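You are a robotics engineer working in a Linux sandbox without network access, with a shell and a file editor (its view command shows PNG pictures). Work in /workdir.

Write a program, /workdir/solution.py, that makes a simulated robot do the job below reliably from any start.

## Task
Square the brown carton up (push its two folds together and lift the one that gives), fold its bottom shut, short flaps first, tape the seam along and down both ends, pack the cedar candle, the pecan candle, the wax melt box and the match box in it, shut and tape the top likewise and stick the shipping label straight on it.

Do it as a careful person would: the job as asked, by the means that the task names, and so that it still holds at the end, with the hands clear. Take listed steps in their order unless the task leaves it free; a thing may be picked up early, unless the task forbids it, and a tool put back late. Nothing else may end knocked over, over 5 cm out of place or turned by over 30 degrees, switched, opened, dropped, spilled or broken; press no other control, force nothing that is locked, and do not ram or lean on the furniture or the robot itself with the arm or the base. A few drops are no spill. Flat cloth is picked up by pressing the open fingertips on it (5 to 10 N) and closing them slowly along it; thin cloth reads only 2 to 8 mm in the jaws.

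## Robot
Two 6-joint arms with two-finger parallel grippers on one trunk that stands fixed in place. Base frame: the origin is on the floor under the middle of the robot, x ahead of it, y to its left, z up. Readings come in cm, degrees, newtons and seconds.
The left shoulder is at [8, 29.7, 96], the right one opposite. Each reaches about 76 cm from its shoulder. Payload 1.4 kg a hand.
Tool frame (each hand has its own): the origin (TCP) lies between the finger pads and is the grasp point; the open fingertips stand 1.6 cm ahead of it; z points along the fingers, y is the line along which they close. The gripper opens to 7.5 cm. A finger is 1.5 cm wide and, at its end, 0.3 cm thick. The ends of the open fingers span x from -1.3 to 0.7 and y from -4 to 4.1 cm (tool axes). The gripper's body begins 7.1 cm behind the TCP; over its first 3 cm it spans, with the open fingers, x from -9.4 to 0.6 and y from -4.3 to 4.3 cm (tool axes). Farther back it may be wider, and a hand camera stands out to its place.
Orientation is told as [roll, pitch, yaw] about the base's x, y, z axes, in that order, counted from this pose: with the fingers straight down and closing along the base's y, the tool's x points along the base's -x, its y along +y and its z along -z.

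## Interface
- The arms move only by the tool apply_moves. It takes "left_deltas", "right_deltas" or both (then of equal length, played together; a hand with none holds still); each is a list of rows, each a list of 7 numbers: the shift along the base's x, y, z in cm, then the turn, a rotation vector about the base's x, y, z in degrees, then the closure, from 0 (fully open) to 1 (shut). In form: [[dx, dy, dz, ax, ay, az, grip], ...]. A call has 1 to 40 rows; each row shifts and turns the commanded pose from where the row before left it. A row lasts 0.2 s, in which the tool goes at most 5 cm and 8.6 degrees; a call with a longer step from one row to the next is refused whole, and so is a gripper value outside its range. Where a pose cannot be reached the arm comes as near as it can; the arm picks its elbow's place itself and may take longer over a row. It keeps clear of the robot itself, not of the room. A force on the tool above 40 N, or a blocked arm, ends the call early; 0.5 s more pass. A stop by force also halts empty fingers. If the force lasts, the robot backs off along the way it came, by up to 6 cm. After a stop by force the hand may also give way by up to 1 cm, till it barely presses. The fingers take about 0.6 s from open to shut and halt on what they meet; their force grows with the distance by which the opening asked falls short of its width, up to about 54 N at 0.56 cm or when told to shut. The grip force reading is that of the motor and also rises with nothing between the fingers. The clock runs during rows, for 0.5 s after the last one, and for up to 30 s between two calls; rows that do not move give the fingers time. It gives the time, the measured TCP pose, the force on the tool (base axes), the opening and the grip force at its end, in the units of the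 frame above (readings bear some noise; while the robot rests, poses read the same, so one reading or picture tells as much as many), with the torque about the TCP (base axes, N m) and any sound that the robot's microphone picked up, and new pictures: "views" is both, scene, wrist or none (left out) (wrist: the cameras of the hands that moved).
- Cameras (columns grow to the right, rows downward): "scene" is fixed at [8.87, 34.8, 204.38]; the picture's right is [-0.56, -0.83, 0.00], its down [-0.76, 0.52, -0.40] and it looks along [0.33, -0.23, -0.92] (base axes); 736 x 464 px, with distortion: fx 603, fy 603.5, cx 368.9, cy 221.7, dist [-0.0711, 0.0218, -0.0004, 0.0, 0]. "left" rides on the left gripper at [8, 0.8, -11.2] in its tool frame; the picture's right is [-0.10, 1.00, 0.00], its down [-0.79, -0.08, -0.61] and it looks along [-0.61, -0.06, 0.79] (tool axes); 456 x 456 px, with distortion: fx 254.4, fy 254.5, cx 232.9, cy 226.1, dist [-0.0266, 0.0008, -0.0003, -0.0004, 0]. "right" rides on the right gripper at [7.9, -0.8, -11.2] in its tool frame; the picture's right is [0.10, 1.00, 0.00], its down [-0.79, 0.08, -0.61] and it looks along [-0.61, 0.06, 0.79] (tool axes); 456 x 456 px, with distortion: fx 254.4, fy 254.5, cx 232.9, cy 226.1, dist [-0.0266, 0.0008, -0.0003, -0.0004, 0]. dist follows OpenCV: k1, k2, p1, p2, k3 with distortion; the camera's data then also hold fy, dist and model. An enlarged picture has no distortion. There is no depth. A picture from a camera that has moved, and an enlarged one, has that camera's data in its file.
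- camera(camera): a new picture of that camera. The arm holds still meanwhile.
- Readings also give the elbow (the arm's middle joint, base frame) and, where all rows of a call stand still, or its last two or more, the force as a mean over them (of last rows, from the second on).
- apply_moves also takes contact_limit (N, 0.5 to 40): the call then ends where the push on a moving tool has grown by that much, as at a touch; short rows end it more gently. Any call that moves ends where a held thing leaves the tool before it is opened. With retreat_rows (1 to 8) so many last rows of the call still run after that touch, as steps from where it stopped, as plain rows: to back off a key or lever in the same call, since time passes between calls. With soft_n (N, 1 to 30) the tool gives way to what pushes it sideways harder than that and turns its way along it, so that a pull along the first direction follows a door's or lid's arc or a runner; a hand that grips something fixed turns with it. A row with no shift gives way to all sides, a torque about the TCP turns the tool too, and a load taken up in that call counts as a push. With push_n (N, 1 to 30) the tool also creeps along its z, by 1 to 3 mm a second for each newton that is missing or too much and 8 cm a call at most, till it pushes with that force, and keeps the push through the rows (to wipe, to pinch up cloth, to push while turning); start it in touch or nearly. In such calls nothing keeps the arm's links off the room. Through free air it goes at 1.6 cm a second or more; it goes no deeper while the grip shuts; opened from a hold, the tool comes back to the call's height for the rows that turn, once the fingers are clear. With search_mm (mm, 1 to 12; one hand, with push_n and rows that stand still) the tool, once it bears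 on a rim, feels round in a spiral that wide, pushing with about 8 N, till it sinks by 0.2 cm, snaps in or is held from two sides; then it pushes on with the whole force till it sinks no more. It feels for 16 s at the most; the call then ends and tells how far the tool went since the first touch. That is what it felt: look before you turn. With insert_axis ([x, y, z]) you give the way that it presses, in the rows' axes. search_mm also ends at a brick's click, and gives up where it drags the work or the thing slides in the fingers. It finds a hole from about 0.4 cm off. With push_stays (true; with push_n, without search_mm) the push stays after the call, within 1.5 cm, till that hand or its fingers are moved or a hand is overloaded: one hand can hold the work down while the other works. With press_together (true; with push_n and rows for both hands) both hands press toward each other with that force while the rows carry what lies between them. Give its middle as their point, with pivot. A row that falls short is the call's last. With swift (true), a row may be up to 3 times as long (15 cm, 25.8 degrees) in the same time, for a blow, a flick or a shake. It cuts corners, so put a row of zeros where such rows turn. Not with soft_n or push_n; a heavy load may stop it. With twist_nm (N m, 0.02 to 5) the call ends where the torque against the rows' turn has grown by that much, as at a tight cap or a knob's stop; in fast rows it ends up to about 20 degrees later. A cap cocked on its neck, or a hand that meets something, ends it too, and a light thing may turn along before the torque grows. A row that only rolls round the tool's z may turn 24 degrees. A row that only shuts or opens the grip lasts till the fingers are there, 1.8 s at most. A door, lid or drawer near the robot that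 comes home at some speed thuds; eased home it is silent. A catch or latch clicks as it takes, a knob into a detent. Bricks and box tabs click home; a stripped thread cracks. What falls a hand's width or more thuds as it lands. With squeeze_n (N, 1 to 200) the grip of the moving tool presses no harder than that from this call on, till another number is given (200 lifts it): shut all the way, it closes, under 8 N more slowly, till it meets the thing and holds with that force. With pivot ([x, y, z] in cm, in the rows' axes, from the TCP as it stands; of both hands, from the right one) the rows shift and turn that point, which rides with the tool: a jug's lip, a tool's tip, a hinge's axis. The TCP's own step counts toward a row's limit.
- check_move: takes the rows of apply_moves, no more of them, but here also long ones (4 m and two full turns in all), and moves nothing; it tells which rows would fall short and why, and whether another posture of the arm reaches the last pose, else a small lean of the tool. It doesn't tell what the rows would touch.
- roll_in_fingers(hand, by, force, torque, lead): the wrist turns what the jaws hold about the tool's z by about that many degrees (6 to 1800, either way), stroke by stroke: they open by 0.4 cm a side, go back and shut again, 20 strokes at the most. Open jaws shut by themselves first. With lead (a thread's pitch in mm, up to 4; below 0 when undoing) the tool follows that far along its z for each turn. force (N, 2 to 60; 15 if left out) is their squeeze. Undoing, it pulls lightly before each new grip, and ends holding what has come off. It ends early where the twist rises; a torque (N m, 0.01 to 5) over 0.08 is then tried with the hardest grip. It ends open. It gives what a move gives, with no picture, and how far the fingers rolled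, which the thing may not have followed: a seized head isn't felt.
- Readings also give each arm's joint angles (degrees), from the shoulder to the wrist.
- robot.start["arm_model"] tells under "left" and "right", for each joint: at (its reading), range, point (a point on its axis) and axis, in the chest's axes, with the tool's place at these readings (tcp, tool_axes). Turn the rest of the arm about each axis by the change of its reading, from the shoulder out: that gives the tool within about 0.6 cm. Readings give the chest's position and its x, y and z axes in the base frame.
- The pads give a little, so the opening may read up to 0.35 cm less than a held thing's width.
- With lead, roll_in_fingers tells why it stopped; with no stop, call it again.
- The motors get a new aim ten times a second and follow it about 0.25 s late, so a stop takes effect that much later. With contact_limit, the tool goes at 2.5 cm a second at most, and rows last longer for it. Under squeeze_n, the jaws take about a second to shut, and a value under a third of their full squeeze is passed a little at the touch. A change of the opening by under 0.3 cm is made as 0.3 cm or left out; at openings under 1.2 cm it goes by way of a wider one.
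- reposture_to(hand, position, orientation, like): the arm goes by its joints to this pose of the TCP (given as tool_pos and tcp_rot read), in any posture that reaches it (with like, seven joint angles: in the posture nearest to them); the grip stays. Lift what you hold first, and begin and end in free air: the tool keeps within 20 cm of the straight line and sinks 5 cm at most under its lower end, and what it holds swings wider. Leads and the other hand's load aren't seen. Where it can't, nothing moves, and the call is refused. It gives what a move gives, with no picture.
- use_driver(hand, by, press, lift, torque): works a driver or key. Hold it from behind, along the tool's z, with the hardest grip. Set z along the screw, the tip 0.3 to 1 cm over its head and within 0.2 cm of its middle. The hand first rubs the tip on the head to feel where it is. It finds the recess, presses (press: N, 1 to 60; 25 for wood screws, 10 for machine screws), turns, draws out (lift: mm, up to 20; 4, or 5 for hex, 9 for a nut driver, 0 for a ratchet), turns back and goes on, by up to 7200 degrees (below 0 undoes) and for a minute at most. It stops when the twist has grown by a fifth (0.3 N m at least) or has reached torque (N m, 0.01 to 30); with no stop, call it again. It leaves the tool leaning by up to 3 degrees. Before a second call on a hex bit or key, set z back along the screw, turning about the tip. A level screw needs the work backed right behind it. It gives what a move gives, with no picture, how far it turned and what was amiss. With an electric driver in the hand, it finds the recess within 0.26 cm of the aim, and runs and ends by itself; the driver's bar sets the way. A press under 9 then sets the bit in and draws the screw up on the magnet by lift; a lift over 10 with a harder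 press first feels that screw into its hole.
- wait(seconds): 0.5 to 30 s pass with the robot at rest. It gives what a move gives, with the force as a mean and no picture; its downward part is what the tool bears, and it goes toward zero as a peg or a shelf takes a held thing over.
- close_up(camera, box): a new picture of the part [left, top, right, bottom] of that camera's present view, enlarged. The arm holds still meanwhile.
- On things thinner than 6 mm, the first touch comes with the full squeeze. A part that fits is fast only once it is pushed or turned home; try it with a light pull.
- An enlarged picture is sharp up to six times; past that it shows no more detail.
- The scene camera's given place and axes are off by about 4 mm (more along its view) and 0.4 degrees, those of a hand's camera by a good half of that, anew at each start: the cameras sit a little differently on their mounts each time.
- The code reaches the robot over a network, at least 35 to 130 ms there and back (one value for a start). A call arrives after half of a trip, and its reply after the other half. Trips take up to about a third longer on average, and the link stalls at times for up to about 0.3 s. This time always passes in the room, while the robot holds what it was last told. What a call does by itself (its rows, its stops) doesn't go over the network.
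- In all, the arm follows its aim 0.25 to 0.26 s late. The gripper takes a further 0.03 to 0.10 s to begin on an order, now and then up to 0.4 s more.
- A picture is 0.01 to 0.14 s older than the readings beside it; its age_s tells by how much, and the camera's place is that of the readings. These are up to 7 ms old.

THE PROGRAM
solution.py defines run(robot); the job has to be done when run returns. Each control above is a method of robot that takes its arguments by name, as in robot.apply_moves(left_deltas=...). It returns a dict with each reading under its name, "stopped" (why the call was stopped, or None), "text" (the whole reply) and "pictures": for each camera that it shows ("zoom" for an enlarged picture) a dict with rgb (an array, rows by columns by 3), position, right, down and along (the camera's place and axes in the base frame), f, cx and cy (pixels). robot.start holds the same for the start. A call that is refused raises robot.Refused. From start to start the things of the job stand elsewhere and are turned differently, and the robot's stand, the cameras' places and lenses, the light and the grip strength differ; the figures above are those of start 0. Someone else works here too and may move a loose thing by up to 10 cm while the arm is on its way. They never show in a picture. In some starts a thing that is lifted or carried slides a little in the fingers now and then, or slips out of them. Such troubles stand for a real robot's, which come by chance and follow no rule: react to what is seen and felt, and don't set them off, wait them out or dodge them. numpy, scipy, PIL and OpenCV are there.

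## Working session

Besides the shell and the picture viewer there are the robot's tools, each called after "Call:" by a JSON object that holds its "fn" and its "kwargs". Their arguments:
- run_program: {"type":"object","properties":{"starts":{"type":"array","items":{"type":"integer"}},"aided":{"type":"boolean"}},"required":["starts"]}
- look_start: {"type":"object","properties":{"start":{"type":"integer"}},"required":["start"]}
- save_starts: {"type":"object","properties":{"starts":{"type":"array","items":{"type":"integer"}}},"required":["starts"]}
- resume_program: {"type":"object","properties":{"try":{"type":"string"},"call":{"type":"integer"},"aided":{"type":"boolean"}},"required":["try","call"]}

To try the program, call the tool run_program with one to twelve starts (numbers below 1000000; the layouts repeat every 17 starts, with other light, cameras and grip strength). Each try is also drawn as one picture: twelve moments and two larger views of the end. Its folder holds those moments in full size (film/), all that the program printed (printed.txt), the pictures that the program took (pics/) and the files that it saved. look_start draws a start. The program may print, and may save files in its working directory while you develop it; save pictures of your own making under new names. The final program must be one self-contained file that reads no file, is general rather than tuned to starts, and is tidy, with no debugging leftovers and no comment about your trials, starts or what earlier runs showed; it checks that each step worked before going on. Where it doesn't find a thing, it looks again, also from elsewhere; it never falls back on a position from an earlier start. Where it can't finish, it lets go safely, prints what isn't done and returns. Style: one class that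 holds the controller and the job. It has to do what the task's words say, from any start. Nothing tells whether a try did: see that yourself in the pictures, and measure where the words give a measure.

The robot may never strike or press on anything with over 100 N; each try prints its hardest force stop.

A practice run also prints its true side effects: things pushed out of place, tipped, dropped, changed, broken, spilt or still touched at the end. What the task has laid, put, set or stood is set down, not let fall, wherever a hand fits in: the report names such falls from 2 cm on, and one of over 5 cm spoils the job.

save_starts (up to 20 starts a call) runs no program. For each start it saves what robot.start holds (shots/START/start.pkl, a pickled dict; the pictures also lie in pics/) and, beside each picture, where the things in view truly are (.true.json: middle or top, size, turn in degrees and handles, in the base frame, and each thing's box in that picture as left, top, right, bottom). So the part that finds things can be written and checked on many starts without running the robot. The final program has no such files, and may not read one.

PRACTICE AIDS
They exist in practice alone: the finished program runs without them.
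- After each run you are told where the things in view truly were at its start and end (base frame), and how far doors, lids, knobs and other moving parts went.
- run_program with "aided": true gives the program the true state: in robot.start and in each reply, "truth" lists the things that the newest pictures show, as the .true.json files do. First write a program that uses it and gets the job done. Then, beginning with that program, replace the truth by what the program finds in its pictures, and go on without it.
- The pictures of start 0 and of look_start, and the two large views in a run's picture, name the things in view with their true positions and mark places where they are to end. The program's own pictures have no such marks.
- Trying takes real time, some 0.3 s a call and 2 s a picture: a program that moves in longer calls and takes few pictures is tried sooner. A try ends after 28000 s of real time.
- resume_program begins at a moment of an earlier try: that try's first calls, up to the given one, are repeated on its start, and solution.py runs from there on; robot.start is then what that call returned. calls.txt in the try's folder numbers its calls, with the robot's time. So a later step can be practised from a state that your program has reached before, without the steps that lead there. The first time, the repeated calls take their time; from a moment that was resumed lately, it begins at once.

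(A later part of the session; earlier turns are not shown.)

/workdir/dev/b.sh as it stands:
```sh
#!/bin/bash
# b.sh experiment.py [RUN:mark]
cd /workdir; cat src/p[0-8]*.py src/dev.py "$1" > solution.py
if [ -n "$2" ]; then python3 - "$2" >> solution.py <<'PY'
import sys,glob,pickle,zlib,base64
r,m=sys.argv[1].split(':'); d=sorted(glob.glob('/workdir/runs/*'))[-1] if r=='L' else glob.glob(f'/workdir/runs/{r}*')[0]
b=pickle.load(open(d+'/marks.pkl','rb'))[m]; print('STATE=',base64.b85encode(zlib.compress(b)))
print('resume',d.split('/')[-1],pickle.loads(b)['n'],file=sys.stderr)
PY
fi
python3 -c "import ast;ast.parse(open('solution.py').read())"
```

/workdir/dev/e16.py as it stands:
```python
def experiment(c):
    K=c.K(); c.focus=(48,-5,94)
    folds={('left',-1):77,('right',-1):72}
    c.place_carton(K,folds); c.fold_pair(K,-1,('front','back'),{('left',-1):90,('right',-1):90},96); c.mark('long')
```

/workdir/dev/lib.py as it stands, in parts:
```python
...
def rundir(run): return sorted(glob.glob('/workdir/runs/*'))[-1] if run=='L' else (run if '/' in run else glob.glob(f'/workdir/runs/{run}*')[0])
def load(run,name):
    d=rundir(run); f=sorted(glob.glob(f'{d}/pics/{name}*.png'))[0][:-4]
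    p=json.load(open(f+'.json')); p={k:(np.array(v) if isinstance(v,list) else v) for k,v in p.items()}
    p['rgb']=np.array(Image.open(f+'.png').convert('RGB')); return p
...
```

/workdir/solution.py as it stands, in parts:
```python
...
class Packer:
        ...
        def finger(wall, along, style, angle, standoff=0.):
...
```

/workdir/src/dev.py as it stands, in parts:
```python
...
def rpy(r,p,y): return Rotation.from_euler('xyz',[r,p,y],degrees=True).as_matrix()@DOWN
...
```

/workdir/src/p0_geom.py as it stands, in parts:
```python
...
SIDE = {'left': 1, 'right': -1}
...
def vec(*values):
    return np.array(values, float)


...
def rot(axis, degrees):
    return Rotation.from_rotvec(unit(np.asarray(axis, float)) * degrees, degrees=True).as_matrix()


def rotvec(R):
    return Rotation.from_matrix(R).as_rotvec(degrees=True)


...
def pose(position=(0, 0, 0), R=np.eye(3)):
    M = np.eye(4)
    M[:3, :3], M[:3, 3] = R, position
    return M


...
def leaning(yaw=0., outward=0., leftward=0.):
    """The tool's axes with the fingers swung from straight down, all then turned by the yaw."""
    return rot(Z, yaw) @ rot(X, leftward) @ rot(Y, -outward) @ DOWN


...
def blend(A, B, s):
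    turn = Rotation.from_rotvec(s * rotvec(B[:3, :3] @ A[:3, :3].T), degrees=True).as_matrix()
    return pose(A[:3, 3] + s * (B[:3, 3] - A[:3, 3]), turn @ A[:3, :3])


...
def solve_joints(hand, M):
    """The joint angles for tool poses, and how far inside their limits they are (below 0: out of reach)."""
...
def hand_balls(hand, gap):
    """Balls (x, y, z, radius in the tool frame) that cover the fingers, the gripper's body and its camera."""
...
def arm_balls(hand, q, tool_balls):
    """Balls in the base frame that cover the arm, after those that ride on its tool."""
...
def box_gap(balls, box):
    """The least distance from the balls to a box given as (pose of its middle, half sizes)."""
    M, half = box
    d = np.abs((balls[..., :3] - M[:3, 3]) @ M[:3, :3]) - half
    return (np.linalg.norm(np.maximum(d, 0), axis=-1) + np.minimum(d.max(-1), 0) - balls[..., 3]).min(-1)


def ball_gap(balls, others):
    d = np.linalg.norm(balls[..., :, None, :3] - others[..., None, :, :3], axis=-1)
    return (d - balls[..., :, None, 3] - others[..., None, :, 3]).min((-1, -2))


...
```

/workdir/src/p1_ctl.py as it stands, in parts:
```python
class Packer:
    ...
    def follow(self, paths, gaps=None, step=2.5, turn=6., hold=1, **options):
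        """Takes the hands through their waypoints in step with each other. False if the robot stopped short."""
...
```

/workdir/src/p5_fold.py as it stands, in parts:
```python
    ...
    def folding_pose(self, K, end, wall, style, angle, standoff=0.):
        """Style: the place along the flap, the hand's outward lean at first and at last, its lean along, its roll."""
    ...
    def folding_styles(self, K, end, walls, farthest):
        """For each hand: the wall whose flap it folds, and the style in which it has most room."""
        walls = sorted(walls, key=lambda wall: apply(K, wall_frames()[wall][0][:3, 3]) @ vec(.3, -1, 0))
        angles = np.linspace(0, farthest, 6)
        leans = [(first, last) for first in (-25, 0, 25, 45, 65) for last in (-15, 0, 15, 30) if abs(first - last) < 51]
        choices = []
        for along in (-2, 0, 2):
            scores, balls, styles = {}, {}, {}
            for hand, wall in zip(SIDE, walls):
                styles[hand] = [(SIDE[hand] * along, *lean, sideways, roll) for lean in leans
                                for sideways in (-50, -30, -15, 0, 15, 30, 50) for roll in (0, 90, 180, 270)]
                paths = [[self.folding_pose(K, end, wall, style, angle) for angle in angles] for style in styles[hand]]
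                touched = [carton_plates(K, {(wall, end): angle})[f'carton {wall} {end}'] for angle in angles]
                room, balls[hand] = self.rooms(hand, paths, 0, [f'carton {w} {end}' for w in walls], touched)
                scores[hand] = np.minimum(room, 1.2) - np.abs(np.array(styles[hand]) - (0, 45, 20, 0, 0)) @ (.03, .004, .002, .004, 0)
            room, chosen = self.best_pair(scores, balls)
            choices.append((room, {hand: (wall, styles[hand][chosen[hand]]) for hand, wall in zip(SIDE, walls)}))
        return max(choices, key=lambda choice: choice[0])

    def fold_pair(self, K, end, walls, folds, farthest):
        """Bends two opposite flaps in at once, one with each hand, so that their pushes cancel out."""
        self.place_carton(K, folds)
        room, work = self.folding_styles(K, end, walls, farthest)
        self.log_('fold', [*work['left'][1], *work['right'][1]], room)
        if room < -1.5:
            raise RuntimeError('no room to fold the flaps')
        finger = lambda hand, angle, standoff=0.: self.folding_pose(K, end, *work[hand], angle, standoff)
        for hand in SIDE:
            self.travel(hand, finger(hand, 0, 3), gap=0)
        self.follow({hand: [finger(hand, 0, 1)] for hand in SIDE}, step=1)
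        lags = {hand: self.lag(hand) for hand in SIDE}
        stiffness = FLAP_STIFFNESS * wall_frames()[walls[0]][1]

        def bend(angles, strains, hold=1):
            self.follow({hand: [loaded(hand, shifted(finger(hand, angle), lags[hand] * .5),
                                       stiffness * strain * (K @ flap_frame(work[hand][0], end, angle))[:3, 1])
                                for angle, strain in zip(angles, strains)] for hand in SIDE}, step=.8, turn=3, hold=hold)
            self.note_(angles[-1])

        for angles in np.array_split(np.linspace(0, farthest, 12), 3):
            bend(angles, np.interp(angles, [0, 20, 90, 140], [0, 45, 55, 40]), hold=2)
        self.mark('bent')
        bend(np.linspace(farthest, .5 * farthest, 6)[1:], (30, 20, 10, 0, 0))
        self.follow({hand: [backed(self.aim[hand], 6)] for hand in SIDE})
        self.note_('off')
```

```bash
cd /workdir; cat src/dev.py; cat dev/dry.py dev/d.sh dev/lib.py
```

```text
# ================= development only =================
import pickle
np.set_printoptions(precision=2, suppress=True, linewidth=200)
KPTS={'brown carton':('centre',(0,-7.42,0)),'brown carton back wall':('centre',(0,7.42,0)),'brown carton left wall':('centre',(10.68,0,0)),'brown carton right wall':('centre',(-10.68,0,0))}
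for _e,_s in (('top',1),('bottom',-1)):
    for _n,_p in (('front',(0,-7.42,5.1)),('back',(0,7.42,5.1)),('left',(10.68,0,4.7)),('right',(-10.68,0,4.7))): KPTS[f'brown carton {_n} {_e} flap']=('pivot',(_p[0],_p[1],_s*_p[2]))
OFF={0:(0,0),1:(-10,-5),2:(5,-5),3:(5,5),4:(0,5),5:(5,-5),6:(-5,0),7:(-5,0),8:(-10,-5),9:(-10,0),10:(0,-5),11:(-5,-5),12:(-5,5),13:(-5,5),14:(-10,-5),15:(0,-5),16:(0,10)}
LABELS=[(50.9,-29.5),(40.9,-34.5),(54.4,-29.1),(53.7,-23.6),(48.6,-24.2),(49.3,-35.9),(45.6,-27.3),(40.5,-33.5),(34.3,-35.1),(39.3,-30.5),(50.9,-29.9),(41.3,-33.6),(47.6,-23.4),(44.9,-26.5),(34.1,-33.3),(46.9,-34.2),(50.9,-19.5)]
def rpy(r,p,y): return Rotation.from_euler('xyz',[r,p,y],degrees=True).as_matrix()@DOWN
def fm(v,n=1): return '['+' '.join(f'{x:.{n}f}'.replace('-0.0','0.0') if n else str(int(round(x))) for x in v)+']'
class Dev(Packer):
    def __init__(s,robot):
        s.T={}; s.now={}; s.n=0; s.scene=None; s.dry=type(robot).__name__=='Dry'; s.note(robot.start); s.log=[]; super().__init__(robot)
        s.marks={}
        if 'STATE' in globals():
            import base64,zlib; s.__dict__.update(pickle.loads(zlib.decompress(base64.b85decode(STATE))))
        if s.dry: robot.ctl=s
    def mark(s,name):
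        st={k:v for k,v in s.__dict__.items() if k not in('robot','log','marks','dry','scene')}
        st['reply']={k:v for k,v in s.reply.items() if k not in('pictures','text')}
        s.marks[name]=pickle.dumps(st); print(f'@{name}={s.n}',end=' ')
    def note(s,r):
        if r.get('truth'): s.now={t['name']:t for t in r['truth']}; s.T.update(s.now)
    def call(s,name,**a):
        r=super().call(name,**a); s.n+=1; s.note(r); s.log.append({k:v for k,v in r.items() if k not in('pictures','text')})
        short=[(k[:5],r[k]) for k in r if 'out of reach' in k]
        if r.get('stopped') or short: print(f'  #{s.n} STOP',r.get('stopped'),short)
        if 'sound' in ' '.join(r): print(f'  #{s.n} SOUND',[r[k] for k in r if 'sound' in k])
        return r
    def ang(s,n): return s.now.get('brown carton '+n,{}).get('now')
    def lw(s):
        return s.ang('left wall') or s.ang('right wall') or (180-s.ang('back wall') if s.ang('back wall') else 90)
    def K(s):
        th=s.lw(); a=[];b=[]
        for t in s.now.values():
            if t['name'] in KPTS: k,p=KPTS[t['name']]; a.append((p[0]-p[1]*cos(th),p[1]*sin(th),p[2])); b.append(t[k])
        a=np.array(a,float);b=np.array(b,float)
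        R=Rotation.align_vectors(b-b.mean(0),a-a.mean(0))[0].as_matrix()
        return pose(b.mean(0)-R@a.mean(0),R)
    def state(s):
        o=sorted(''.join(w[0] for w in n.split()[2:4])+f"={t['now']:.0f}" for n,t in s.now.items() if 'flap' in n and abs(t['now'])>1.5)
        try: K=s.K(); o.append(f"w={s.lw():.0f} K{fm(K[:3,3])} x{heading(K[:3,0]):.0f}/{K[2,0]:.2f} z{fm(K[:3,2],2)}")
        except Exception: pass
        g=s.now.get('red tape gun')
        if g: o.append(f"gun{fm(g['centre'])}y{g['yaw']:.0f}t{g['tilt']:.0f}")
        return ' '.join(o)
    def say(s,tag,hs=tuple(SIDE),extra=''):
        o=f'#{s.n} {tag}'
        for h in hs: o+=f" |{h[0]} {fm(s.tip(h))} F{fm(s.force(h),0)}"+(f' g{s.gap(h):.1f}' if s.gap(h)>.05 else '')
        print(o,extra)
    def snap(s,tag,p=(45,0,88),half=24,hs=tuple(SIDE)):
        if s.scene is None: s.scene=s.call('camera',camera='scene')['pictures']['scene']
        sc=s.scene; u=project(sc,p); k=half*sc['f']/np.linalg.norm(np.array(p)-sc['position'])
        pic=s.call('close_up',camera='scene',box=[int(v) for v in (max(0,u[0]-k*1.3),max(0,u[1]-k*.85),min(735,u[0]+k*1.3),min(463,u[1]+k*.85))])['pictures']['zoom']
        s.say(tag,hs,s.state()); return pic
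    def note_(s,tag,*extra,p=None,half=24):
        if isinstance(tag,tuple): tag=fm(tag,0)
        if s.pics: s.snap(f'{tag}'+''.join(' '+fm(np.ravel(e)) for e in extra),s.focus if p is None else p,half)
    def log_(s,what,o,room):
        o=np.array(o,float); print(f'<{what}:',(fm(o[:3,3])+f'{heading(o[:,0]):.0f}') if o.shape==(4,4) else fm(o.ravel(),0),f'{room:.1f}>',end=' ')
    pics=True; focus=(45,-2,84)
    def truth_world(s,i):
        ox,oy=OFF[i%17]; T=s.T
        s.world['table']=(pose((80+ox,0,56)),vec(50,120,20))
        s.world['board']=(pose((66.6+ox+7.5,4+oy,88.5),rot(Y,31)),vec(.3,21,14.6))
        l=T['shipping label']; R=rot(Z,l['yaw']+90); s.world['feeder']=(pose(vec(*l['centre'][:2],79.75)+R@vec(1.4,0,0),R),vec(7.2,6,3.75))
        its=[T[n] for n in('cedar candle','pecan candle','wax melt box','match box')]
        for t in its: s.world['item '+t['name']]=(pose(t['centre'],rot(Z,t['yaw'])),vec(*t['size'])/2)
        s.world['tray']=(pose((*np.mean([t['centre'] for t in its],0)[:2],76.6),rot(Z,its[0]['yaw'])),vec(9.5,8.5,.6))
        s.world['shirt']=(pose((45+ox,70+oy,80)),vec(9,10,5))
        s.world['gun']=(pose((50+ox,49+oy,78.9)),vec(16,7,2.9)); s.edge=30+ox; s.bench=vec(np.interp(ox,[-10,5],[42,48]),oy*.7-1,76)
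    def flat(s):
        t=s.now.get('brown carton left wall') or s.T['brown carton left wall']; a=vec(*t['axis']); a=a*np.sign(a[0])
        yaw=s.now['brown carton']['yaw']+90 if 'brown carton' in s.now else heading(a); R=rot(Z,yaw)
        return pose(vec(*t['centre'][:2],76)-3.3*R[:,1],R)
    def eye(s,h): return s.call('camera',camera=h)['pictures'][h]
    def find_start(s):
        l=s.T['shipping label']['centre']
        return min(range(17),key=lambda i:np.linalg.norm(vec(*LABELS[i])-l[:2]))
    def world5(s,off=(5,-5),label=((49.3,-35.9),-28),tray=((57.9,25),-1)):
        s.world['table']=(pose((80+off[0],0,56)),vec(50,120,20))
        s.world['board']=(pose((66.6+off[0]+7.5,4+off[1],88.5),rot(Y,31)),vec(.3,21,14.6))
        R=rot(Z,label[1]); s.world['feeder']=(pose(vec(*label[0],79.75)+R@vec(1.4,0,0),R),vec(7.2,6,3.75))
        s.world['tray']=(pose((*tray[0],78.1),rot(Z,tray[1])),vec(8.5,9.5,2.1))
    def box(s,K,th=90,hz=12.4,name='carton'):
        s.world[name]=(K,vec(10.85+7.4*abs(cos(th)),7.6*sin(th),hz))
def upside(x,y,az,up=-1):
    return pose((x,y,88.4 if up<0 else 81.5),axes(up*Z,rot(Z,az)@X))
def run(robot):
    c=Dev(robot)
    try: experiment(c)
    finally:
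        if not c.dry: pickle.dump(c.log,open('replies.pkl','wb')); pickle.dump(c.marks,open('marks.pkl','wb'))
ROLLER=vec(16.55,-3.3,0)
def G1(phi=12,x=-3.5): return pose((x,0,0),axes(vec(sin(phi),0,-cos(phi)),-X))
def G2(phi=22,x=-1.5): return pose((x,0,0),axes(vec(sin(phi),0,-cos(phi)),X))
def gunH(c):
    g=c.T['red tape gun']; R=rot(Z,g['yaw']); return pose(vec(*g['centre'])+R@vec(-2.4,-1.7,0),R)
def gunat(C,s,h,g):
    R=np.column_stack([vec(sin(g),0,-cos(g)),vec(-cos(g),0,-sin(g)),vec(0,1,0)])
    return C@pose(vec(s,0,h)-R@ROLLER,R)
def view(hand,target,az,down,dist):
    d=vec(cos(az)*cos(down+13),sin(az)*cos(down+13),-sin(down+13)); R=axes(d,-Z+vec(-cos(az),-sin(az),0))
    return pose(vec(*target)-dist*(R@vec(-.22,0,.975))-R@vec(8,.8*SIDE[hand],-11.2),R)
def gunballs(G):
    pts=[(x,0,0,1.8) for x in (-12,-9,-6,-3)]+[(6.15,2.7,0,5.6),(2,0,0,3.5),(12,-1.5,0,3.3),(16,-3,1.6,1.6),(16,-3,-1.6,1.6)]
    return np.array([[*apply(inverse(G),p[:3]),p[3]] for p in pts])
def zoom(c,cam,p,half):
    pic=c.eye(cam)
    u=project(pic,p); k=half*pic['f']/np.linalg.norm(np.array(p)-pic['position']); h,w=pic['rgb'].shape[:2]
    if not c.dry: return c.call('close_up',camera=cam,box=[int(v) for v in (max(0,u[0]-k),max(0,u[1]-k),min(w-1,u[0]+k),min(h-1,u[1]+k))])['pictures']['zoom']
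#!/usr/bin/env python3
"""kinematic dry run of solution.py: dry.py START | dry.py RUN:CALL [-v]"""
import io,contextlib,os,sys
exec(open('/workdir/dev/lib.py').read())
class Dry:
    class Refused(Exception): pass
    def __init__(s,arg):
        i=int(arg)%17; s.start=pickle.load(open(f'/workdir/shots/{i}/start.pkl','rb')); s.start['truth']=list(truth_of(i).values())
        if 'STATE' in ns:
            import base64,zlib; st=pickle.loads(zlib.decompress(base64.b85decode(ns['STATE']))); s.start.update(st['reply']); s.start['truth']=list(st['now'].values())
        s.n=0; s.msg=[]; s.ctl=None
        s.M={h:pose(s.start[h+'_tool_pos'],rpy(*s.start[h+'_tcp_rot'])) for h in SIDE}; s.g={h:s.start[h+'_finger_gap'] for h in SIDE}
        if 'STATE' in ns: s.M=dict(st['sent'])
    def sag(s,h):
        w,p=s.ctl.weight[h]; return loaded(h,s.M[h],-w*Z,apply(s.M[h],p)) if w else s.M[h]
    def reply(s):
        r=dict(s.start); r['stopped']=None; r['text']=''
        for k in [k for k in r if 'out of reach' in k]: del r[k]
        for h in SIDE:
            M=s.sag(h); r[h+'_tool_pos']=list(M[:3,3]); r[h+'_tcp_rot']=list(Rotation.from_matrix(M[:3,:3]@DOWN).as_euler('xyz',degrees=True)); r[h+'_finger_gap']=s.g[h]
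        r['pictures']=dict(s.start['pictures'],zoom=s.start['pictures']['scene']); return r
    def apply_moves(s,left_deltas=None,right_deltas=None,**kw):
        s.n+=1; D={h:d for h,d in zip(SIDE,(left_deltas,right_deltas)) if d}; W={}; c=s.ctl
        def w(k,v,lim):
            if v<lim: W[k]=min(W.get(k,99),round(float(v),1))
        for i in range(len(next(iter(D.values())))):
            for h,d in D.items():
                r=d[i]; assert np.linalg.norm(r[:3])<=5 and np.linalg.norm(r[3:6])<=8.6
                s.M[h]=pose(s.M[h][:3,3]+r[:3],Rotation.from_rotvec(r[3:6],degrees=True).as_matrix()@s.M[h][:3,:3]); s.g[h]=7.5*(1-r[6])
            Q={h:solve_joints(h,s.sag(h)) for h in SIDE}; B={h:c.balls(h,Q[h][0],s.g[h]) for h in SIDE}
            for h in D:
                q,m=Q[h]; w(f'{h[0]}:j{np.minimum(q-JOINT_LOW,JOINT_HIGH-q).argmin()}',m,4)
                for k,b in c.world.items(): w(f'{h[0]}:{k}',box_gap(B[h],b),1.5 if k in('robot','mast') else .5)
            w('arms',ball_gap(B['left'],B['right']),1.5)
        if W: s.msg.append(f'{c.n+1}:'+' '.join(f'{k}={v}' for k,v in W.items()))
        return s.reply()
    def camera(s,**k): s.n+=1; return s.reply()
    close_up=wait=camera
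if __name__=='__main__':
    os.chdir('/tmp'); ns={}; exec(open('/workdir/solution.py').read(),ns)
    d=Dry(sys.argv[1])
    try:
        with contextlib.redirect_stdout(sys.stdout if '-v' in sys.argv else io.StringIO()): ns['run'](d)
    finally: print(' | '.join(d.msg) or 'clear', f'({d.n} calls)')
#!/bin/bash
# dry runs, hiding table/carton presses
for i in "$@"; do echo -n "$i: "; python3 /workdir/dev/dry.py $i 2>&1 | tail -3 | sed -E 's/[lr]:(table|carton[a-z 1-]*)=[-0-9.]* *//g; s/[0-9]+:\| //g'; done
import sys,json,glob,pickle
from PIL import Image
for f in sorted(glob.glob('/workdir/src/p[0-8]*.py')): pass
exec(''.join(open(f).read() for f in sorted(glob.glob('/workdir/src/p[0-8]*.py')))+open('/workdir/src/dev.py').read())
def rundir(run): return sorted(glob.glob('/workdir/runs/*'))[-1] if run=='L' else (run if '/' in run else glob.glob(f'/workdir/runs/{run}*')[0])
def load(run,name):
    d=rundir(run); f=sorted(glob.glob(f'{d}/pics/{name}*.png'))[0][:-4]
    p=json.load(open(f+'.json')); p={k:(np.array(v) if isinstance(v,list) else v) for k,v in p.items()}
    p['rgb']=np.array(Image.open(f+'.png').convert('RGB')); return p
def ortho(pic,x0,x1,y0,y1,z,k=40,grid=1,M=np.eye(4)):
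    xs=x1-(np.arange(int((x1-x0)*k))+.5)/k; ys=y1-(np.arange(int((y1-y0)*k))+.5)/k
    P=apply(M,np.stack(np.broadcast_arrays(xs[:,None],ys[None,:],z),-1))
    uv=project(pic,P).astype(np.float32)
    im=cv2.remap(pic['rgb'],uv[...,0],uv[...,1],cv2.INTER_CUBIC)
    if grid:
        for x in range(int(np.ceil(x0)),int(x1)+1):
            if x%grid: continue
            cv2.putText(im,str(x),(0,int((x1-x)*k)+4),0,.35,(255,255,0))
            for y in range(int(np.ceil(y0)),int(y1)+1):
                if y%grid==0: cv2.circle(im,(int((y1-y)*k),int((x1-x)*k)),1,(0,255,255),-1)
        for y in range(int(np.ceil(y0)),int(y1)+1):
            if y%grid==0: cv2.putText(im,str(y),(int((y1-y)*k)-7,10),0,.35,(255,255,0))
    return im
def save(*ims,out='/workdir/dev/o.png',cols=None,s=1):
    if s!=1: ims=[cv2.resize(i,None,fx=s,fy=s,interpolation=cv2.INTER_AREA if s<1 else cv2.INTER_CUBIC) for i in ims]
    cols=cols or len(ims); h=max(i.shape[0] for i in ims); w=max(i.shape[1] for i in ims)
    W=np.zeros((h*((len(ims)+cols-1)//cols),w*cols,3),np.uint8)
    for j,i in enumerate(ims):
        if i.ndim==2: i=np.dstack([i]*3)
        W[(j//cols)*h:(j//cols)*h+i.shape[0],(j%cols)*w:(j%cols)*w+i.shape[1]]=i
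    Image.fromarray(W).save(out)
def truth_of(i):
    Tt={}
    for c in ['scene','left','right']:
        for t in json.load(open(f'/workdir/shots/{i}/pics/000_{c}.true.json'))['things']: Tt[t['name']]=t
    return Tt
OFF={0:(0,0),1:(-10,-5),2:(5,-5),3:(5,5),4:(0,5),5:(5,-5),6:(-5,0),7:(-5,0),8:(-10,-5),9:(-10,0),10:(0,-5),11:(-5,-5),12:(-5,5),13:(-5,5),14:(-10,-5),15:(0,-5),16:(0,10)}
```

```bash
cd /workdir; dev/b.sh dev/e16.py 033:short && python3 dev/dry.py 5 -v; ls runs
```

```text
<fold: [0 45 15 15 0 0 -25 15 30 180] 0.7> clear (1 calls)
002_start0
003_start0
004_start3
005_start0
006_start0
007_start0
008_start0
009_start7
010_start9
011_start5
012_start5
013_start5
014_start5
015_start5
016_start5
017_start5
018_start5
019_start5
020_start5
021_start5
022_start5
023_start8
024_start5
025_start5
026_start10
026_start5
026_start8
027_start10
027_start5
028_start5
029_start5
030_start5
031_start5
032_start5
033_start5resume 033_start5 57
Traceback (most recent call last):
  File "/workdir/dev/dry.py", line 43, in <module>
    with contextlib.redirect_stdout(sys.stdout if '-v' in sys.argv else io.StringIO()): ns['run'](d)
                                                                                        ~~~~~~~~~^^^
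  File "<string>", line 840, in run
  File "<string>", line 864, in experiment
  File "<string>", line 732, in fold_pair
  File "<string>", line 497, in travel
  File "<string>", line 478, in plan
RuntimeError: the right hand cannot reach its next place
```

View /workdir/start0/pics/000_scene.png

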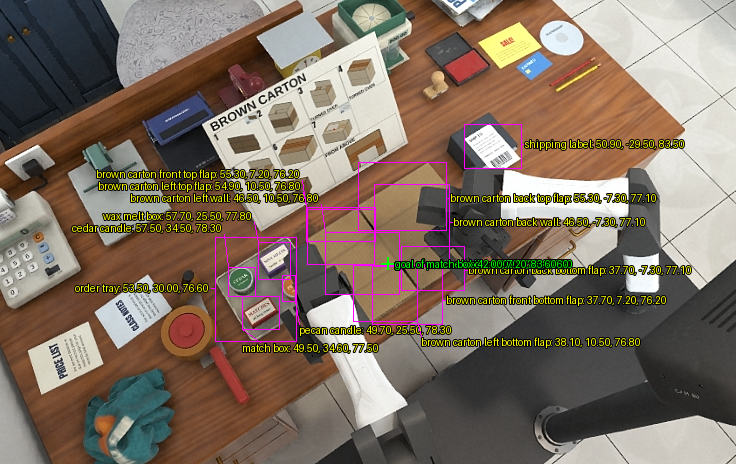

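```bash
cd /workdir; python3 - <<'E'
s=open('src/p5_fold.py').read()
s=s.replace("""        angles = np.linspace(0, farthest, 6)
""","""        angles, standoffs = np.r_[0, np.linspace(0, farthest, 6)], np.r_[2.5, np.zeros(6)]
""")
s=s.replace("""paths = [[self.folding_pose(K, end, wall, style, angle) for angle in angles] for style in styles[hand]]""","""paths = [[self.folding_pose(K, end, wall, style, *at) for at in zip(angles, standoffs)]
                         for style in styles[hand]]""")
s=s.replace("finger(hand, 0, 3), gap=0","finger(hand, 0, 2.5), gap=0")
open('src/p5_fold.py','w').write(s)
E
dev/b.sh dev/e16.py 033:short && time python3 dev/dry.py 5 -v
```

```text
<fold: [0 45 30 0 90 0 -25 15 30 90] 0.5> #63 26.18181818181818 |l [43.0 -4.4 97.9] F[-1 0 -1] |r [49.4 -5.6 95.9] F[3 0 -1] lb=77 rb=72 w=92 K[47.3 -5.1 88.4] x84/0.00 z[0.00 0.00 -1.00]
#65 61.090909090909086 |l [44.1 -4.4 93.8] F[-1 0 -1] |r [47.0 -6.1 93.5] F[3 0 -1] lb=77 rb=72 w=92 K[47.3 -5.1 88.4] x84/0.00 z[0.00 0.00 -1.00]
#67 96.0 |l [43.1 -4.2 89.7] F[-1 0 -1] |r [49.0 -6.4 91.0] F[3 0 -1] lb=77 rb=72 w=92 K[47.3 -5.1 88.4] x84/0.00 z[0.00 0.00 -1.00]
@bent=67 #69 48.0 |l [43.6 -4.7 97.1] F[-1 0 -1] |r [51.3 -5.5 97.5] F[3 0 -1] lb=77 rb=72 w=92 K[47.3 -5.1 88.4] x84/0.00 z[0.00 0.00 -1.00]
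#71 off |l [39.6 -4.3 101.5] F[-1 0 -1] |r [49.4 -8.3 102.4] F[3 0 -1] lb=77 rb=72 w=92 K[47.3 -5.1 88.4] x84/0.00 z[0.00 0.00 -1.00]
@long=71 61:r:carton back -1=-0.5 l:carton front -1=-0.7 | 64:l:carton front -1=-0.9 arms=0.2 | 66:l:carton front -1=-1.0 arms=0.1 l:carton right -1=0.2 l:carton front=-0.1 r:carton back -1=0.4 | 68:l:carton front=0.3 l:carton front -1=-1.2 l:carton right -1=0.1 arms=1.2 | 70:l:carton front -1=-0.3 (14 calls)resume 033_start5 57

real	0m7.712s
user	0m7.720s
sys	0m0.097s
```

Call:
{"fn": "resume_program", "kwargs": {"try": "033_start5", "call": 57, "aided": true}}

```text
start 5: the program crashed; ended at 122 s after 4 calls; force stops 0; side effects: none; picture: runs/034_start5/film.png
truly, at the start (base frame, cm): brown carton middle [46.2, 3.0, 76.2], turned -92.0 degrees; cedar candle middle [62.0, 29.4, 78.3], turned -91.0 degrees; brown carton inside top [41.7, 3.2, 83.6], turned -92.0 degrees; pecan candle middle [54.0, 20.6, 78.3], turned -91.0 degrees; wax melt box middle [62.0, 20.4, 77.8], turned -91.0 degrees; match box middle [54.0, 29.7, 77.5], turned -91.0 degrees; shipping label middle [49.3, -35.9, 83.5], turned -118.0 degrees; brown carton back bottom flap middle [36.8, -11.1, 77.1], turned to 0.0 degrees (shut 90.0, open 0.0); brown carton back wall middle [45.6, -11.5, 77.1], turned to 178.0 degrees (shut 90.0, open 0.0); brown carton front bottom flap middle [37.5, 3.4, 76.2], turned to 0.0 degrees (shut 90.0, open 0.0); brown carton left bottom flap middle [38.0, 6.6, 76.8], turned to 0.0 degrees (shut 90.0, open 0.0); brown carton left wall middle [46.3, 6.3, 76.8], turned to 2.0 degrees (shut 90.0, open 0.0); brown carton back top flap middle [54.3, -11.8, 77.1], turned to 0.0 degrees (shut 90.0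, open 0.0); brown carton front top flap middle [55.0, 2.6, 76.2], turned to 0.0 degrees (shut 90.0, open 0.0); brown carton left top flap middle [54.7, 5.9, 76.8], turned to 0.0 degrees (shut 90.0, open 0.0); teal t-shirt middle [49.1, 63.9, 79.1], its own corners (two of the hem, then the upper outer ends) [[45.9, 62.8, 76.9], [48.5, 62.2, 76.1], [54.9, 55.3, 76.1], [46.4, 73.9, 76.2]], the middle of its top edge [53.4, 65.6, 76.2], 21% lying open
truly, at the end (base frame, cm): brown carton middle [39.9, -4.6, 88.4], turned -96.0 degrees; cedar candle middle [62.0, 29.4, 78.3], turned -91.0 degrees; brown carton inside top [47.3, -5.4, 92.9], turned -96.0 degrees; pecan candle middle [54.0, 20.6, 78.3], turned -91.0 degrees; wax melt box middle [62.0, 20.4, 77.8], turned -91.0 degrees; match box middle [54.0, 29.7, 77.5], turned -91.0 degrees; shipping label middle [49.3, -35.9, 83.5], turned -118.0 degrees; brown carton front bottom flap middle [39.8, -4.6, 97.2], turned to -1.3 degrees (shut 90.0, open 0.0); brown carton back bottom flap middle [54.8, -5.6, 97.2], turned to -1.0 degrees (shut 90.0, open 0.0); brown carton right bottom flap middle [46.5, -12.2, 94.2], turned to 72.0 degrees (shut 90.0, open 0.0); brown carton left bottom flap middle [48.2, 1.9, 93.9], turned to 76.6 degrees (shut 90.0, open 0.0); brown carton back wall middle [54.7, -5.6, 88.4], turned to 87.8 degrees (shut 90.0, open 0.0); brown carton left wall middle [48.4, 5.5, 88.4], turned to 92.2 degrees (shut 90.0, open 0.0); brown carton right wall middle [46.3, -15.7, 88.4], turned to 92.2 degrees (shut 90.0, open 0.0); brown carton front top flap middle [39.9, -4.6, 79.6], turned to 0.1 degrees (shut 90.0, open 0.0); brown carton back top flap middle [54.7, -5.6, 79.6], turned to 1.0 degrees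 (shut 90.0, open 0.0)
truly, parts that move: brown carton back bottom flap turns from 90 (shut) to 0 (open) degrees: 0 at the start, -1 to 0 on the way, -1 at the end; brown carton back wall turns from 90 (shut) to 0 (open) degrees: 178 at the start, 84.6 to 178 on the way, 87.8 at the end; brown carton front bottom flap turns from 90 (shut) to 0 (open) degrees: 0 at the start, -1.3 to 0.2 on the way, -1.3 at the end; brown carton left bottom flap turns from 90 (shut) to 0 (open) degrees: 0 at the start, 0 to 142.4 on the way, 76.6 at the end; brown carton left wall turns from 90 (shut) to 0 (open) degrees: 2 at the start, 2 to 95.4 on the way, 92.2 at the end; brown carton back top flap turns from 90 (shut) to 0 (open) degrees: 0 at the start, 0 to 1 on the way, 1 at the end; brown carton front top flap turns from 90 (shut) to 0 (open) degrees: 0 at the start, 0 to 0.1 on the way, 0.1 at the end; brown carton left top flap turns from 90 (shut) to 0 (open) degrees: 0 at the start, 0 to 0 on the way, -0 at the end
<fold: [0 45 30 0 90 0 -25 15 30 90] 0.5>   #59 STOP None [('right', 'row 4 (row 4: the arm would meet the other arm; short by 0.5 cm and 1.0 degrees)')]
  #60 STOP None [('right', 'row 1 (row 1: the arm would meet the other arm; short by 2.9 cm and 6.0 degrees)')]
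  #61 STOP None [('right', 'row 1 (row 1: the arm would meet the other arm; short by 4.3 cm and 8.0 degrees)')]
Traceback (most recent call last):
  File "solution.py", line 841, in run
    try: experiment(c)
         ~~~~~~~~~~^^^
  File "solution.py", line 865, in experiment
    c.place_carton(K,folds); c.fold_pair(K,-1,('front','back'),{('left',-1):90,('right',-1):90},96); c.mark('long')
                             ~~~~~~~~~~~^^^^^^^^^^^^^^^^^^^^^^^^^^^^^^^^^^^^^^^^^^^^^^^^^^^^^^^^^^^
  File "solution.py", line 733, in fold_pair
    self.travel(hand, finger(hand, 0, 2.5), gap=0)
    ~~~~~~~~~~~^^^^^^^^^^^^^^^^^^^^^^^^^^^^^^^^^^^
  File "solution.py", line 504, in travel
    raise RuntimeError(f'the {hand} hand is held up on its way')
RuntimeError: the right hand is held up on its way
```

```bash
cd /workdir; cat > dev/t.py <<'E'
exec(open('/workdir/dev/lib.py').read())
L=pickle.load(open(rundir('034')+'/replies.pkl','rb'))
for r in L:
    Q={h:solve_joints(h,pose(r[h+'_tool_pos'],rpy(*r[h+'_tcp_rot'])))[0] for h in SIDE}
    B={h:arm_balls(h,Q[h],hand_balls(h,0)) for h in SIDE}
    d=np.linalg.norm(B['left'][:,None,:3]-B['right'][None,:,:3],axis=-1)-B['left'][:,None,3]-B['right'][None,:,3]
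    i,j=np.unravel_index(d.argmin(),d.shape)
    print(r['left_tool_pos'],r['right_tool_pos'],d.min(),i,j,B['left'][i],B['right'][j],len(B['left']))
print(hand_balls('left',0)[30:])
E
python3 dev/t.py; tail -12 runs/034_start5/calls.txt | cut -c1-300
```

```text
[36.14, -3.94, 100.36] [46.07, -15.65, 100.09] 9.204270821475847 38 38 [ 32.28 -11.58 108.1    1.3 ] [ 43.24 -14.64 111.23   1.3 ] 59
[36.14, -3.94, 100.36] [56.11, -7.24, 103.18] 3.5391187051289243 48 51 [ 26.15 -11.   114.84   3.7 ] [ 24.63 -23.13 115.45   5.  ] 59
[36.13, -3.94, 100.36] [56.43, -7.13, 103.6] 3.3990722480315867 48 51 [ 26.14 -11.   114.84   3.7 ] [ 24.72 -23.01 115.32   5.  ] 59
[36.13, -3.94, 100.36] [56.43, -7.13, 103.61] 3.3959653560040195 48 51 [ 26.14 -11.   114.84   3.7 ] [ 24.73 -23.01 115.32   5.  ] 59
[[ -0.6  -3.1  -7.5   1.3]
 [ -0.6   0.   -7.5   1.3]
 [ -0.6   3.1  -7.5   1.3]
 [ -4.4  -3.1  -7.5   1.3]
 [ -4.4   0.   -7.5   1.3]
 [ -4.4   3.1  -7.5   1.3]
 [ -8.2  -3.1  -7.5   1.3]
 [ -8.2   0.   -7.5   1.3]
 [ -8.2   3.1  -7.5   1.3]
 [ -8.3   0.   -9.5   1.5]
 [ -4.4   0.  -10.5   3. ]
 [ -4.4   0.  -13.5   3.1]
 [ -4.4   0.  -16.6   3.3]
 [  1.    0.5 -11.5   0.7]
 [  2.5   0.5 -11.5   0.7]
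 [  4.    0.5 -11.5   0.7]
 [  5.5   0.5 -11.5   0.7]
 [  8.7   0.8 -11.8   1.8]]
50 99.2 s apply_moves
51 99.2 s close_up
52 102.8 s apply_moves
53 102.8 s close_up
54 106.8 s apply_moves
55 107.1 s close_up
56 108.5 s apply_moves
57 108.5 s close_up
58 118.8 s apply_moves
59 120.2 s apply_moves
60 121.0 s apply_moves
61 121.8 s apply_moves
```

View /workdir/runs/034_start5/film.png

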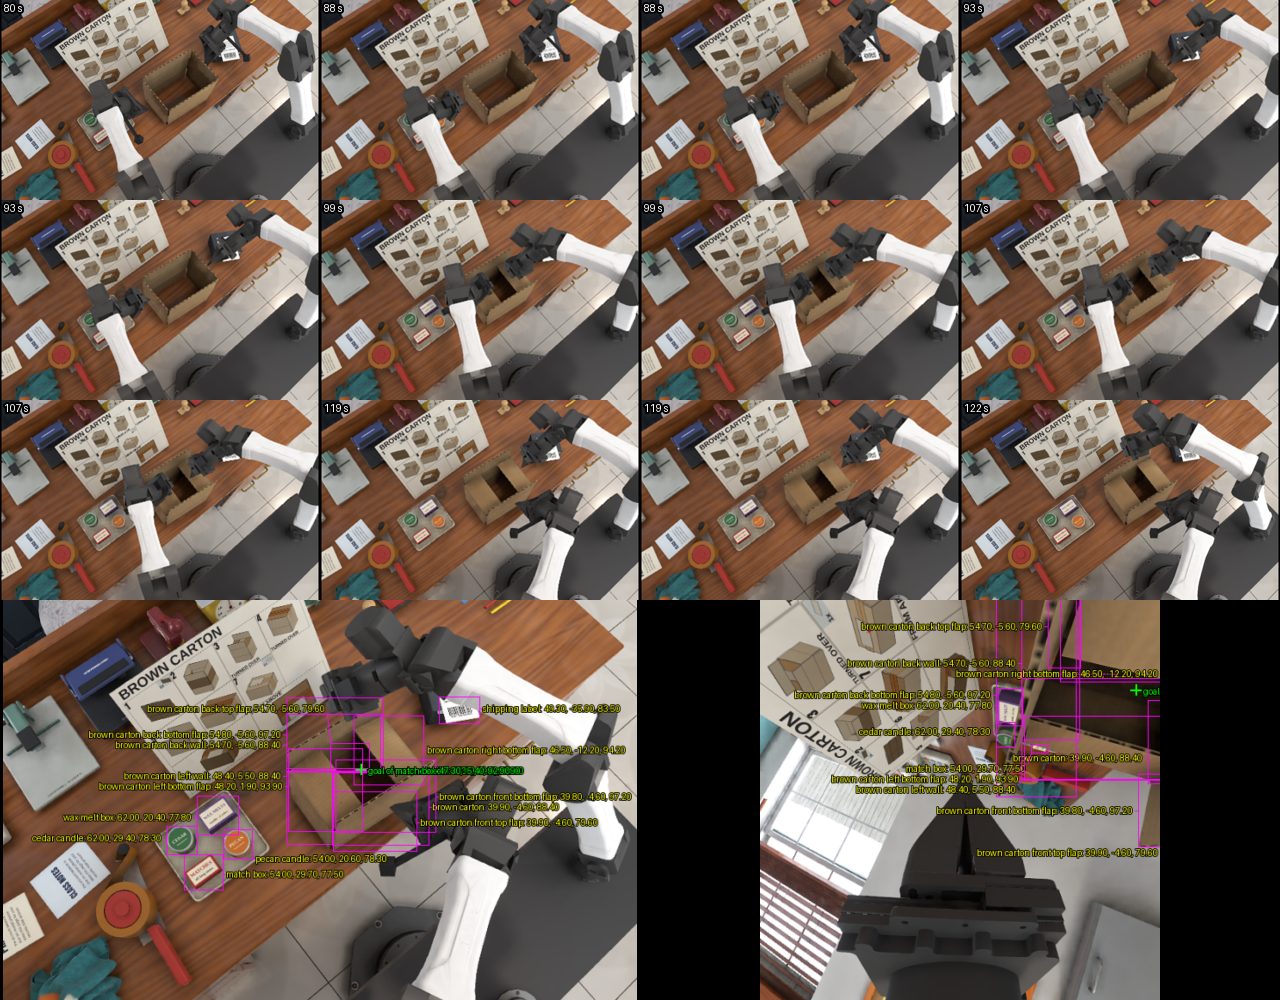

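```bash
cd /workdir; cat > dev/e17.py <<'E'
def experiment(c):
    rg=np.random.default_rng(1); out=[]
    c.follow({},{'left':0,'right':0})
    A={h:c.aim[h] for h in SIDE}
    def gapat(Ms):
        Q={h:solve_joints(h,Ms[h]) for h in SIDE}; B={h:arm_balls(h,Q[h][0],hand_balls(h,0)) for h in SIDE}
        body=min(box_gap(B[h],c.world[k]).min() for h in SIDE for k in('robot','mast'))
        return ball_gap(B['left'],B['right']),min(Q[h][1].min() for h in SIDE),body,Q
    while len(out)<(3 if c.dry else 260):
        G={}
        p=vec(rg.uniform(35,50),rg.uniform(-12,12),rg.uniform(88,100))
        for h in SIDE:
            G[h]=pose(p+rg.normal(size=3)*(6,8,4),leaning(rg.uniform(-50,50)-SIDE[h]*35,rg.uniform(0,70),rg.uniform(-60,60))@rot(Z,rg.uniform(-110,110)))
        if min(solve_joints(h,G[h])[1] for h in SIDE)<4: continue
        ss=np.linspace(0,1,60); Ms={h:np.array([blend(A[h],G[h],s) for s in ss]) for h in SIDE}
        g,m,body,Q=gapat(Ms)
        if m<3 or body<4 or g.min()>-1.5 or g[0]<8: continue
        if max(np.abs(np.diff(Q[h][0],axis=0)).max() for h in SIDE)>12: continue
        s0=ss[np.argmax(g<7.5)-1]; s1=ss[np.argmax(g<-1.5)]
        ss=np.r_[np.linspace(0,s0,7)[:-1],np.linspace(s0,s1,35)]
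        Ms={h:np.array([blend(A[h],G[h],s) for s in ss]) for h in SIDE}
        D={h+'_deltas':[np.r_[b[:3,3]-a[:3,3],rotvec(b[:3,:3]@a[:3,:3].T),1].tolist() for a,b in zip(Ms[h],Ms[h][1:])] for h in SIDE}
        r=c.robot.check_move(**D) if not c.dry else {}
        out.append((Ms,{k:v for k,v in r.items() if k!='pictures'}))
    if not c.dry: pickle.dump(out,open('guard.pkl','wb')); print(out[0][1].get('text','')[:600])
E
dev/b.sh dev/e17.py && time python3 dev/dry.py 5 -v
```

```text
clear (1 calls)
real	0m0.680s
user	0m0.707s
sys	0m0.069s
```

Call:
{"fn": "run_program", "kwargs": {"starts": [5]}}

```text
start 5: the program ran to its end; ended at 31 s after 261 calls; force stops 0; side effects: none; picture: runs/035_start5/film.png
truly, at the start (base frame, cm): brown carton middle [46.2, 3.0, 76.2], turned -92.0 degrees; cedar candle middle [62.0, 29.4, 78.3], turned -91.0 degrees; brown carton inside top [41.7, 3.2, 83.6], turned -92.0 degrees; pecan candle middle [54.0, 20.6, 78.3], turned -91.0 degrees; wax melt box middle [62.0, 20.4, 77.8], turned -91.0 degrees; match box middle [54.0, 29.7, 77.5], turned -91.0 degrees; shipping label middle [49.3, -35.9, 83.5], turned -118.0 degrees; brown carton back bottom flap middle [36.8, -11.1, 77.1], turned to 0.0 degrees (shut 90.0, open 0.0); brown carton back wall middle [45.6, -11.5, 77.1], turned to 178.0 degrees (shut 90.0, open 0.0); brown carton front bottom flap middle [37.5, 3.4, 76.2], turned to 0.0 degrees (shut 90.0, open 0.0); brown carton left bottom flap middle [38.0, 6.6, 76.8], turned to 0.0 degrees (shut 90.0, open 0.0); brown carton left wall middle [46.3, 6.3, 76.8], turned to 2.0 degrees (shut 90.0, open 0.0); brown carton back top flap middle [54.3, -11.8, 77.1], turned to 0.0 degrees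 (shut 90.0, open 0.0); brown carton front top flap middle [55.0, 2.6, 76.2], turned to 0.0 degrees (shut 90.0, open 0.0); brown carton left top flap middle [54.7, 5.9, 76.8], turned to 0.0 degrees (shut 90.0, open 0.0); teal t-shirt middle [49.1, 63.9, 79.1], its own corners (two of the hem, then the upper outer ends) [[45.9, 62.8, 76.9], [48.5, 62.2, 76.1], [54.9, 55.3, 76.1], [46.4, 73.9, 76.2]], the middle of its top edge [53.4, 65.6, 76.2], 21% lying open
truly, at the end (base frame, cm): brown carton middle [46.2, 3.0, 76.2], turned -92.0 degrees; cedar candle middle [62.0, 29.4, 78.3], turned -91.0 degrees; brown carton inside top [41.7, 3.2, 83.6], turned -92.0 degrees; pecan candle middle [54.0, 20.6, 78.3], turned -91.0 degrees; wax melt box middle [62.0, 20.4, 77.8], turned -91.0 degrees; match box middle [54.0, 29.7, 77.5], turned -91.0 degrees; shipping label middle [49.3, -35.9, 83.5], turned -118.0 degrees; brown carton back bottom flap middle [36.8, -11.1, 77.1], turned to 0.0 degrees (shut 90.0, open 0.0); brown carton back wall middle [45.6, -11.5, 77.1], turned to 178.0 degrees (shut 90.0, open 0.0); brown carton front bottom flap middle [37.5, 3.4, 76.2], turned to 0.0 degrees (shut 90.0, open 0.0); brown carton left bottom flap middle [38.0, 6.6, 76.8], turned to 0.0 degrees (shut 90.0, open 0.0); brown carton left wall middle [46.3, 6.3, 76.8], turned to 2.0 degrees (shut 90.0, open 0.0); brown carton back top flap middle [54.3, -11.8, 77.1], turned to 0.0 degrees (shut 90.0, open 0.0); brown carton front top flap middle [55.0, 2.6, 76.2], turned to 0.0 degrees (shut 90.0, open 0.0); brown carton left top flap middle [54.7, 5.9, 76.8], turned to 0.0 degrees (shut 90.0, open 0.0); teal t-shirt middle [49.1, 63.9, 79.1], its own corners (two of the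 hem, then the upper outer ends) [[45.9, 62.8, 76.9], [48.5, 62.2, 76.1], [54.9, 55.3, 76.1], [46.4, 73.9, 76.2]], the middle of its top edge [53.4, 65.6, 76.2], 21% lying open
truly, parts that move: brown carton back bottom flap turns from 90 (shut) to 0 (open) degrees: 0 at the start, 0 to 0 on the way, 0 at the end; brown carton back wall turns from 90 (shut) to 0 (open) degrees: 178 at the start, 178 to 178 on the way, 178 at the end; brown carton front bottom flap turns from 90 (shut) to 0 (open) degrees: 0 at the start, 0 to 0 on the way, 0 at the end; brown carton left bottom flap turns from 90 (shut) to 0 (open) degrees: 0 at the start, 0 to 0 on the way, 0 at the end; brown carton left wall turns from 90 (shut) to 0 (open) degrees: 2 at the start, 2 to 2 on the way, 2 at the end; brown carton back top flap turns from 90 (shut) to 0 (open) degrees: 0 at the start, 0 to 0 on the way, 0 at the end; brown carton front top flap turns from 90 (shut) to 0 (open) degrees: 0 at the start, 0 to 0 on the way, 0 at the end; brown carton left top flap turns from 90 (shut) to 0 (open) degrees: 0 at the start, 0 to 0 on the way, 0 at the end
every row is in reach
```

```bash
cd /workdir; cat > dev/t.py <<'E'
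exec(open('/workdir/dev/lib.py').read())
import re,collections
out=pickle.load(open(rundir('035')+'/guard.pkl','rb'))
print(collections.Counter(re.sub(r'[-\d.]+','#',r['text'])[:90] for _,r in out).most_common(6))
names=['tip']*4+['f0']*6+['f2']*6+['f4']*6+['f6']*8+['body']*9+['b9','m10','m13','m16']+['arm']*4+['cam']+['wk','wm','pitch','elbow','knee']+['fore']*4+['upper']*2
rows=[]
for Ms,r in out:
    m=re.findall(r'row (\d+): the arm would meet the other arm',r['text'])
    Q={h:solve_joints(h,Ms[h])[0] for h in SIDE}; B={h:arm_balls(h,Q[h],hand_balls(h,0)) for h in SIDE}
    k=min(map(int,m)) if m else 40
    d=np.linalg.norm(B['left'][k][:,None,:3]-B['right'][k][None,:,:3],axis=-1)-B['left'][k][:,None,3]-B['right'][k][None,:,3]
    i,j=np.unravel_index(d.argmin(),d.shape); rows.append((bool(m),d.min(),tuple(sorted((names[i],names[j])))))
print(len(names),sum(r[0] for r in rows))
g=collections.defaultdict(list)
for ok,d,p in rows: g[p].append(round(float(d),1) if ok else None)
for p,v in sorted(g.items(),key=lambda kv:-len(kv[1]))[:25]: print(p,sorted(x for x in v if x is not None),v.count(None))
print([r['text'][:500] for _,r in out if 'meet' in r['text']][:1])
E
python3 dev/t.py
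```

```text
[('every row is in reach', 185), ('left hand would fall short: row # (row #: the arm would meet the other arm; short by # cm ', 24), ('left hand would fall short: row #, # (row #: the arm would meet the other arm; short by # ', 8), ('left hand would fall short: row #, #, #, # (row #: the arm would meet the other arm; short', 7), ('left hand would fall short: row #, #, #, #, #, # (row #: the arm would meet the other arm;', 6), ('left hand would fall short: row #, #, #, #, # (row #: the arm would meet the other arm; sh', 6)]
59 75
('wk', 'wk') [-0.2, -0.1, -0.1, 0.1, 0.2, 0.2, 0.7, 0.8, 1.0, 1.2, 1.7] 32
('body', 'wk') [-0.9, -0.7, -0.5, -0.3, -0.2, -0.1, -0.0, 0.3, 0.3, 0.6, 0.7, 0.7, 0.8] 25
('body', 'f6') [-2.0, -1.8, -0.9, -0.8, -0.4, -0.4, -0.0, 0.4, 0.9] 21
('body', 'body') [-1.0, -1.0, -1.0, -0.4, -0.0, 0.0, 0.2, 0.3, 0.8] 9
('body', 'f4') [-1.6, -1.2, 0.0] 13
('f6', 'wk') [-0.4, 0.8, 1.1] 6
('body', 'cam') [] 9
('b9', 'body') [-1.7, -0.6, -0.2, 0.5] 4
('cam', 'wk') [-1.7, -0.3, -0.2, 0.8] 4
('wk', 'wm') [0.0, 0.4] 5
('cam', 'f6') [] 6
('m13', 'wk') [0.6] 5
('f6', 'f6') [] 5
('cam', 'f4') [-0.7] 4
('f4', 'f6') [] 5
('pitch', 'wk') [1.5, 1.7] 3
('f6', 'm10') [-0.9, -0.3, -0.3] 2
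('m16', 'wk') [] 4
('f6', 'm16') [-0.3, -0.1] 1
('body', 'm16') [] 3
('body', 'f2') [-1.3, 0.4] 1
('f6', 'm13') [] 2
('b9', 'f6') [-0.8, 1.5] 0
('body', 'm10') [] 2
('arm', 'body') [-0.4] 1
['left hand would fall short: row 33, 34, 35, 36 (row 33: the arm would meet the other arm; short by 0.5 cm and 0.0 degrees; another posture of the arm reaches the last pose)']
```

```bash
cd /workdir; python3 - <<'E'
s=open('dev/e17.py').read()
s=s.replace("G[h]=pose(p+rg.normal(size=3)*(6,8,4),","G[h]=pose(p+rg.normal(size=3)*(9,10,6)-SIDE[h]*5*Y,")
s=s.replace("        s0=ss[np.argmax(g<7.5)-1]","""        k=np.argmax(g<3); B={h:arm_balls(h,Q[h][0][k],hand_balls(h,0)) for h in SIDE}
        d=np.linalg.norm(B['left'][:,None,:3]-B['right'][None,:,:3],axis=-1)-B['left'][:,None,3]-B['right'][None,:,3]
        if max(np.unravel_index(d.argmin(),d.shape))<50: continue
        s0=ss[np.argmax(g<7.5)-1]""").replace("260","200").replace("; print(out[0][1].get('text','')[:600])","")
open('dev/e17.py','w').write(s)
E
dev/b.sh dev/e17.py && time python3 dev/dry.py 5 -v
```

```text
clear (1 calls)
real	0m1.592s
user	0m1.523s
sys	0m0.211s
```

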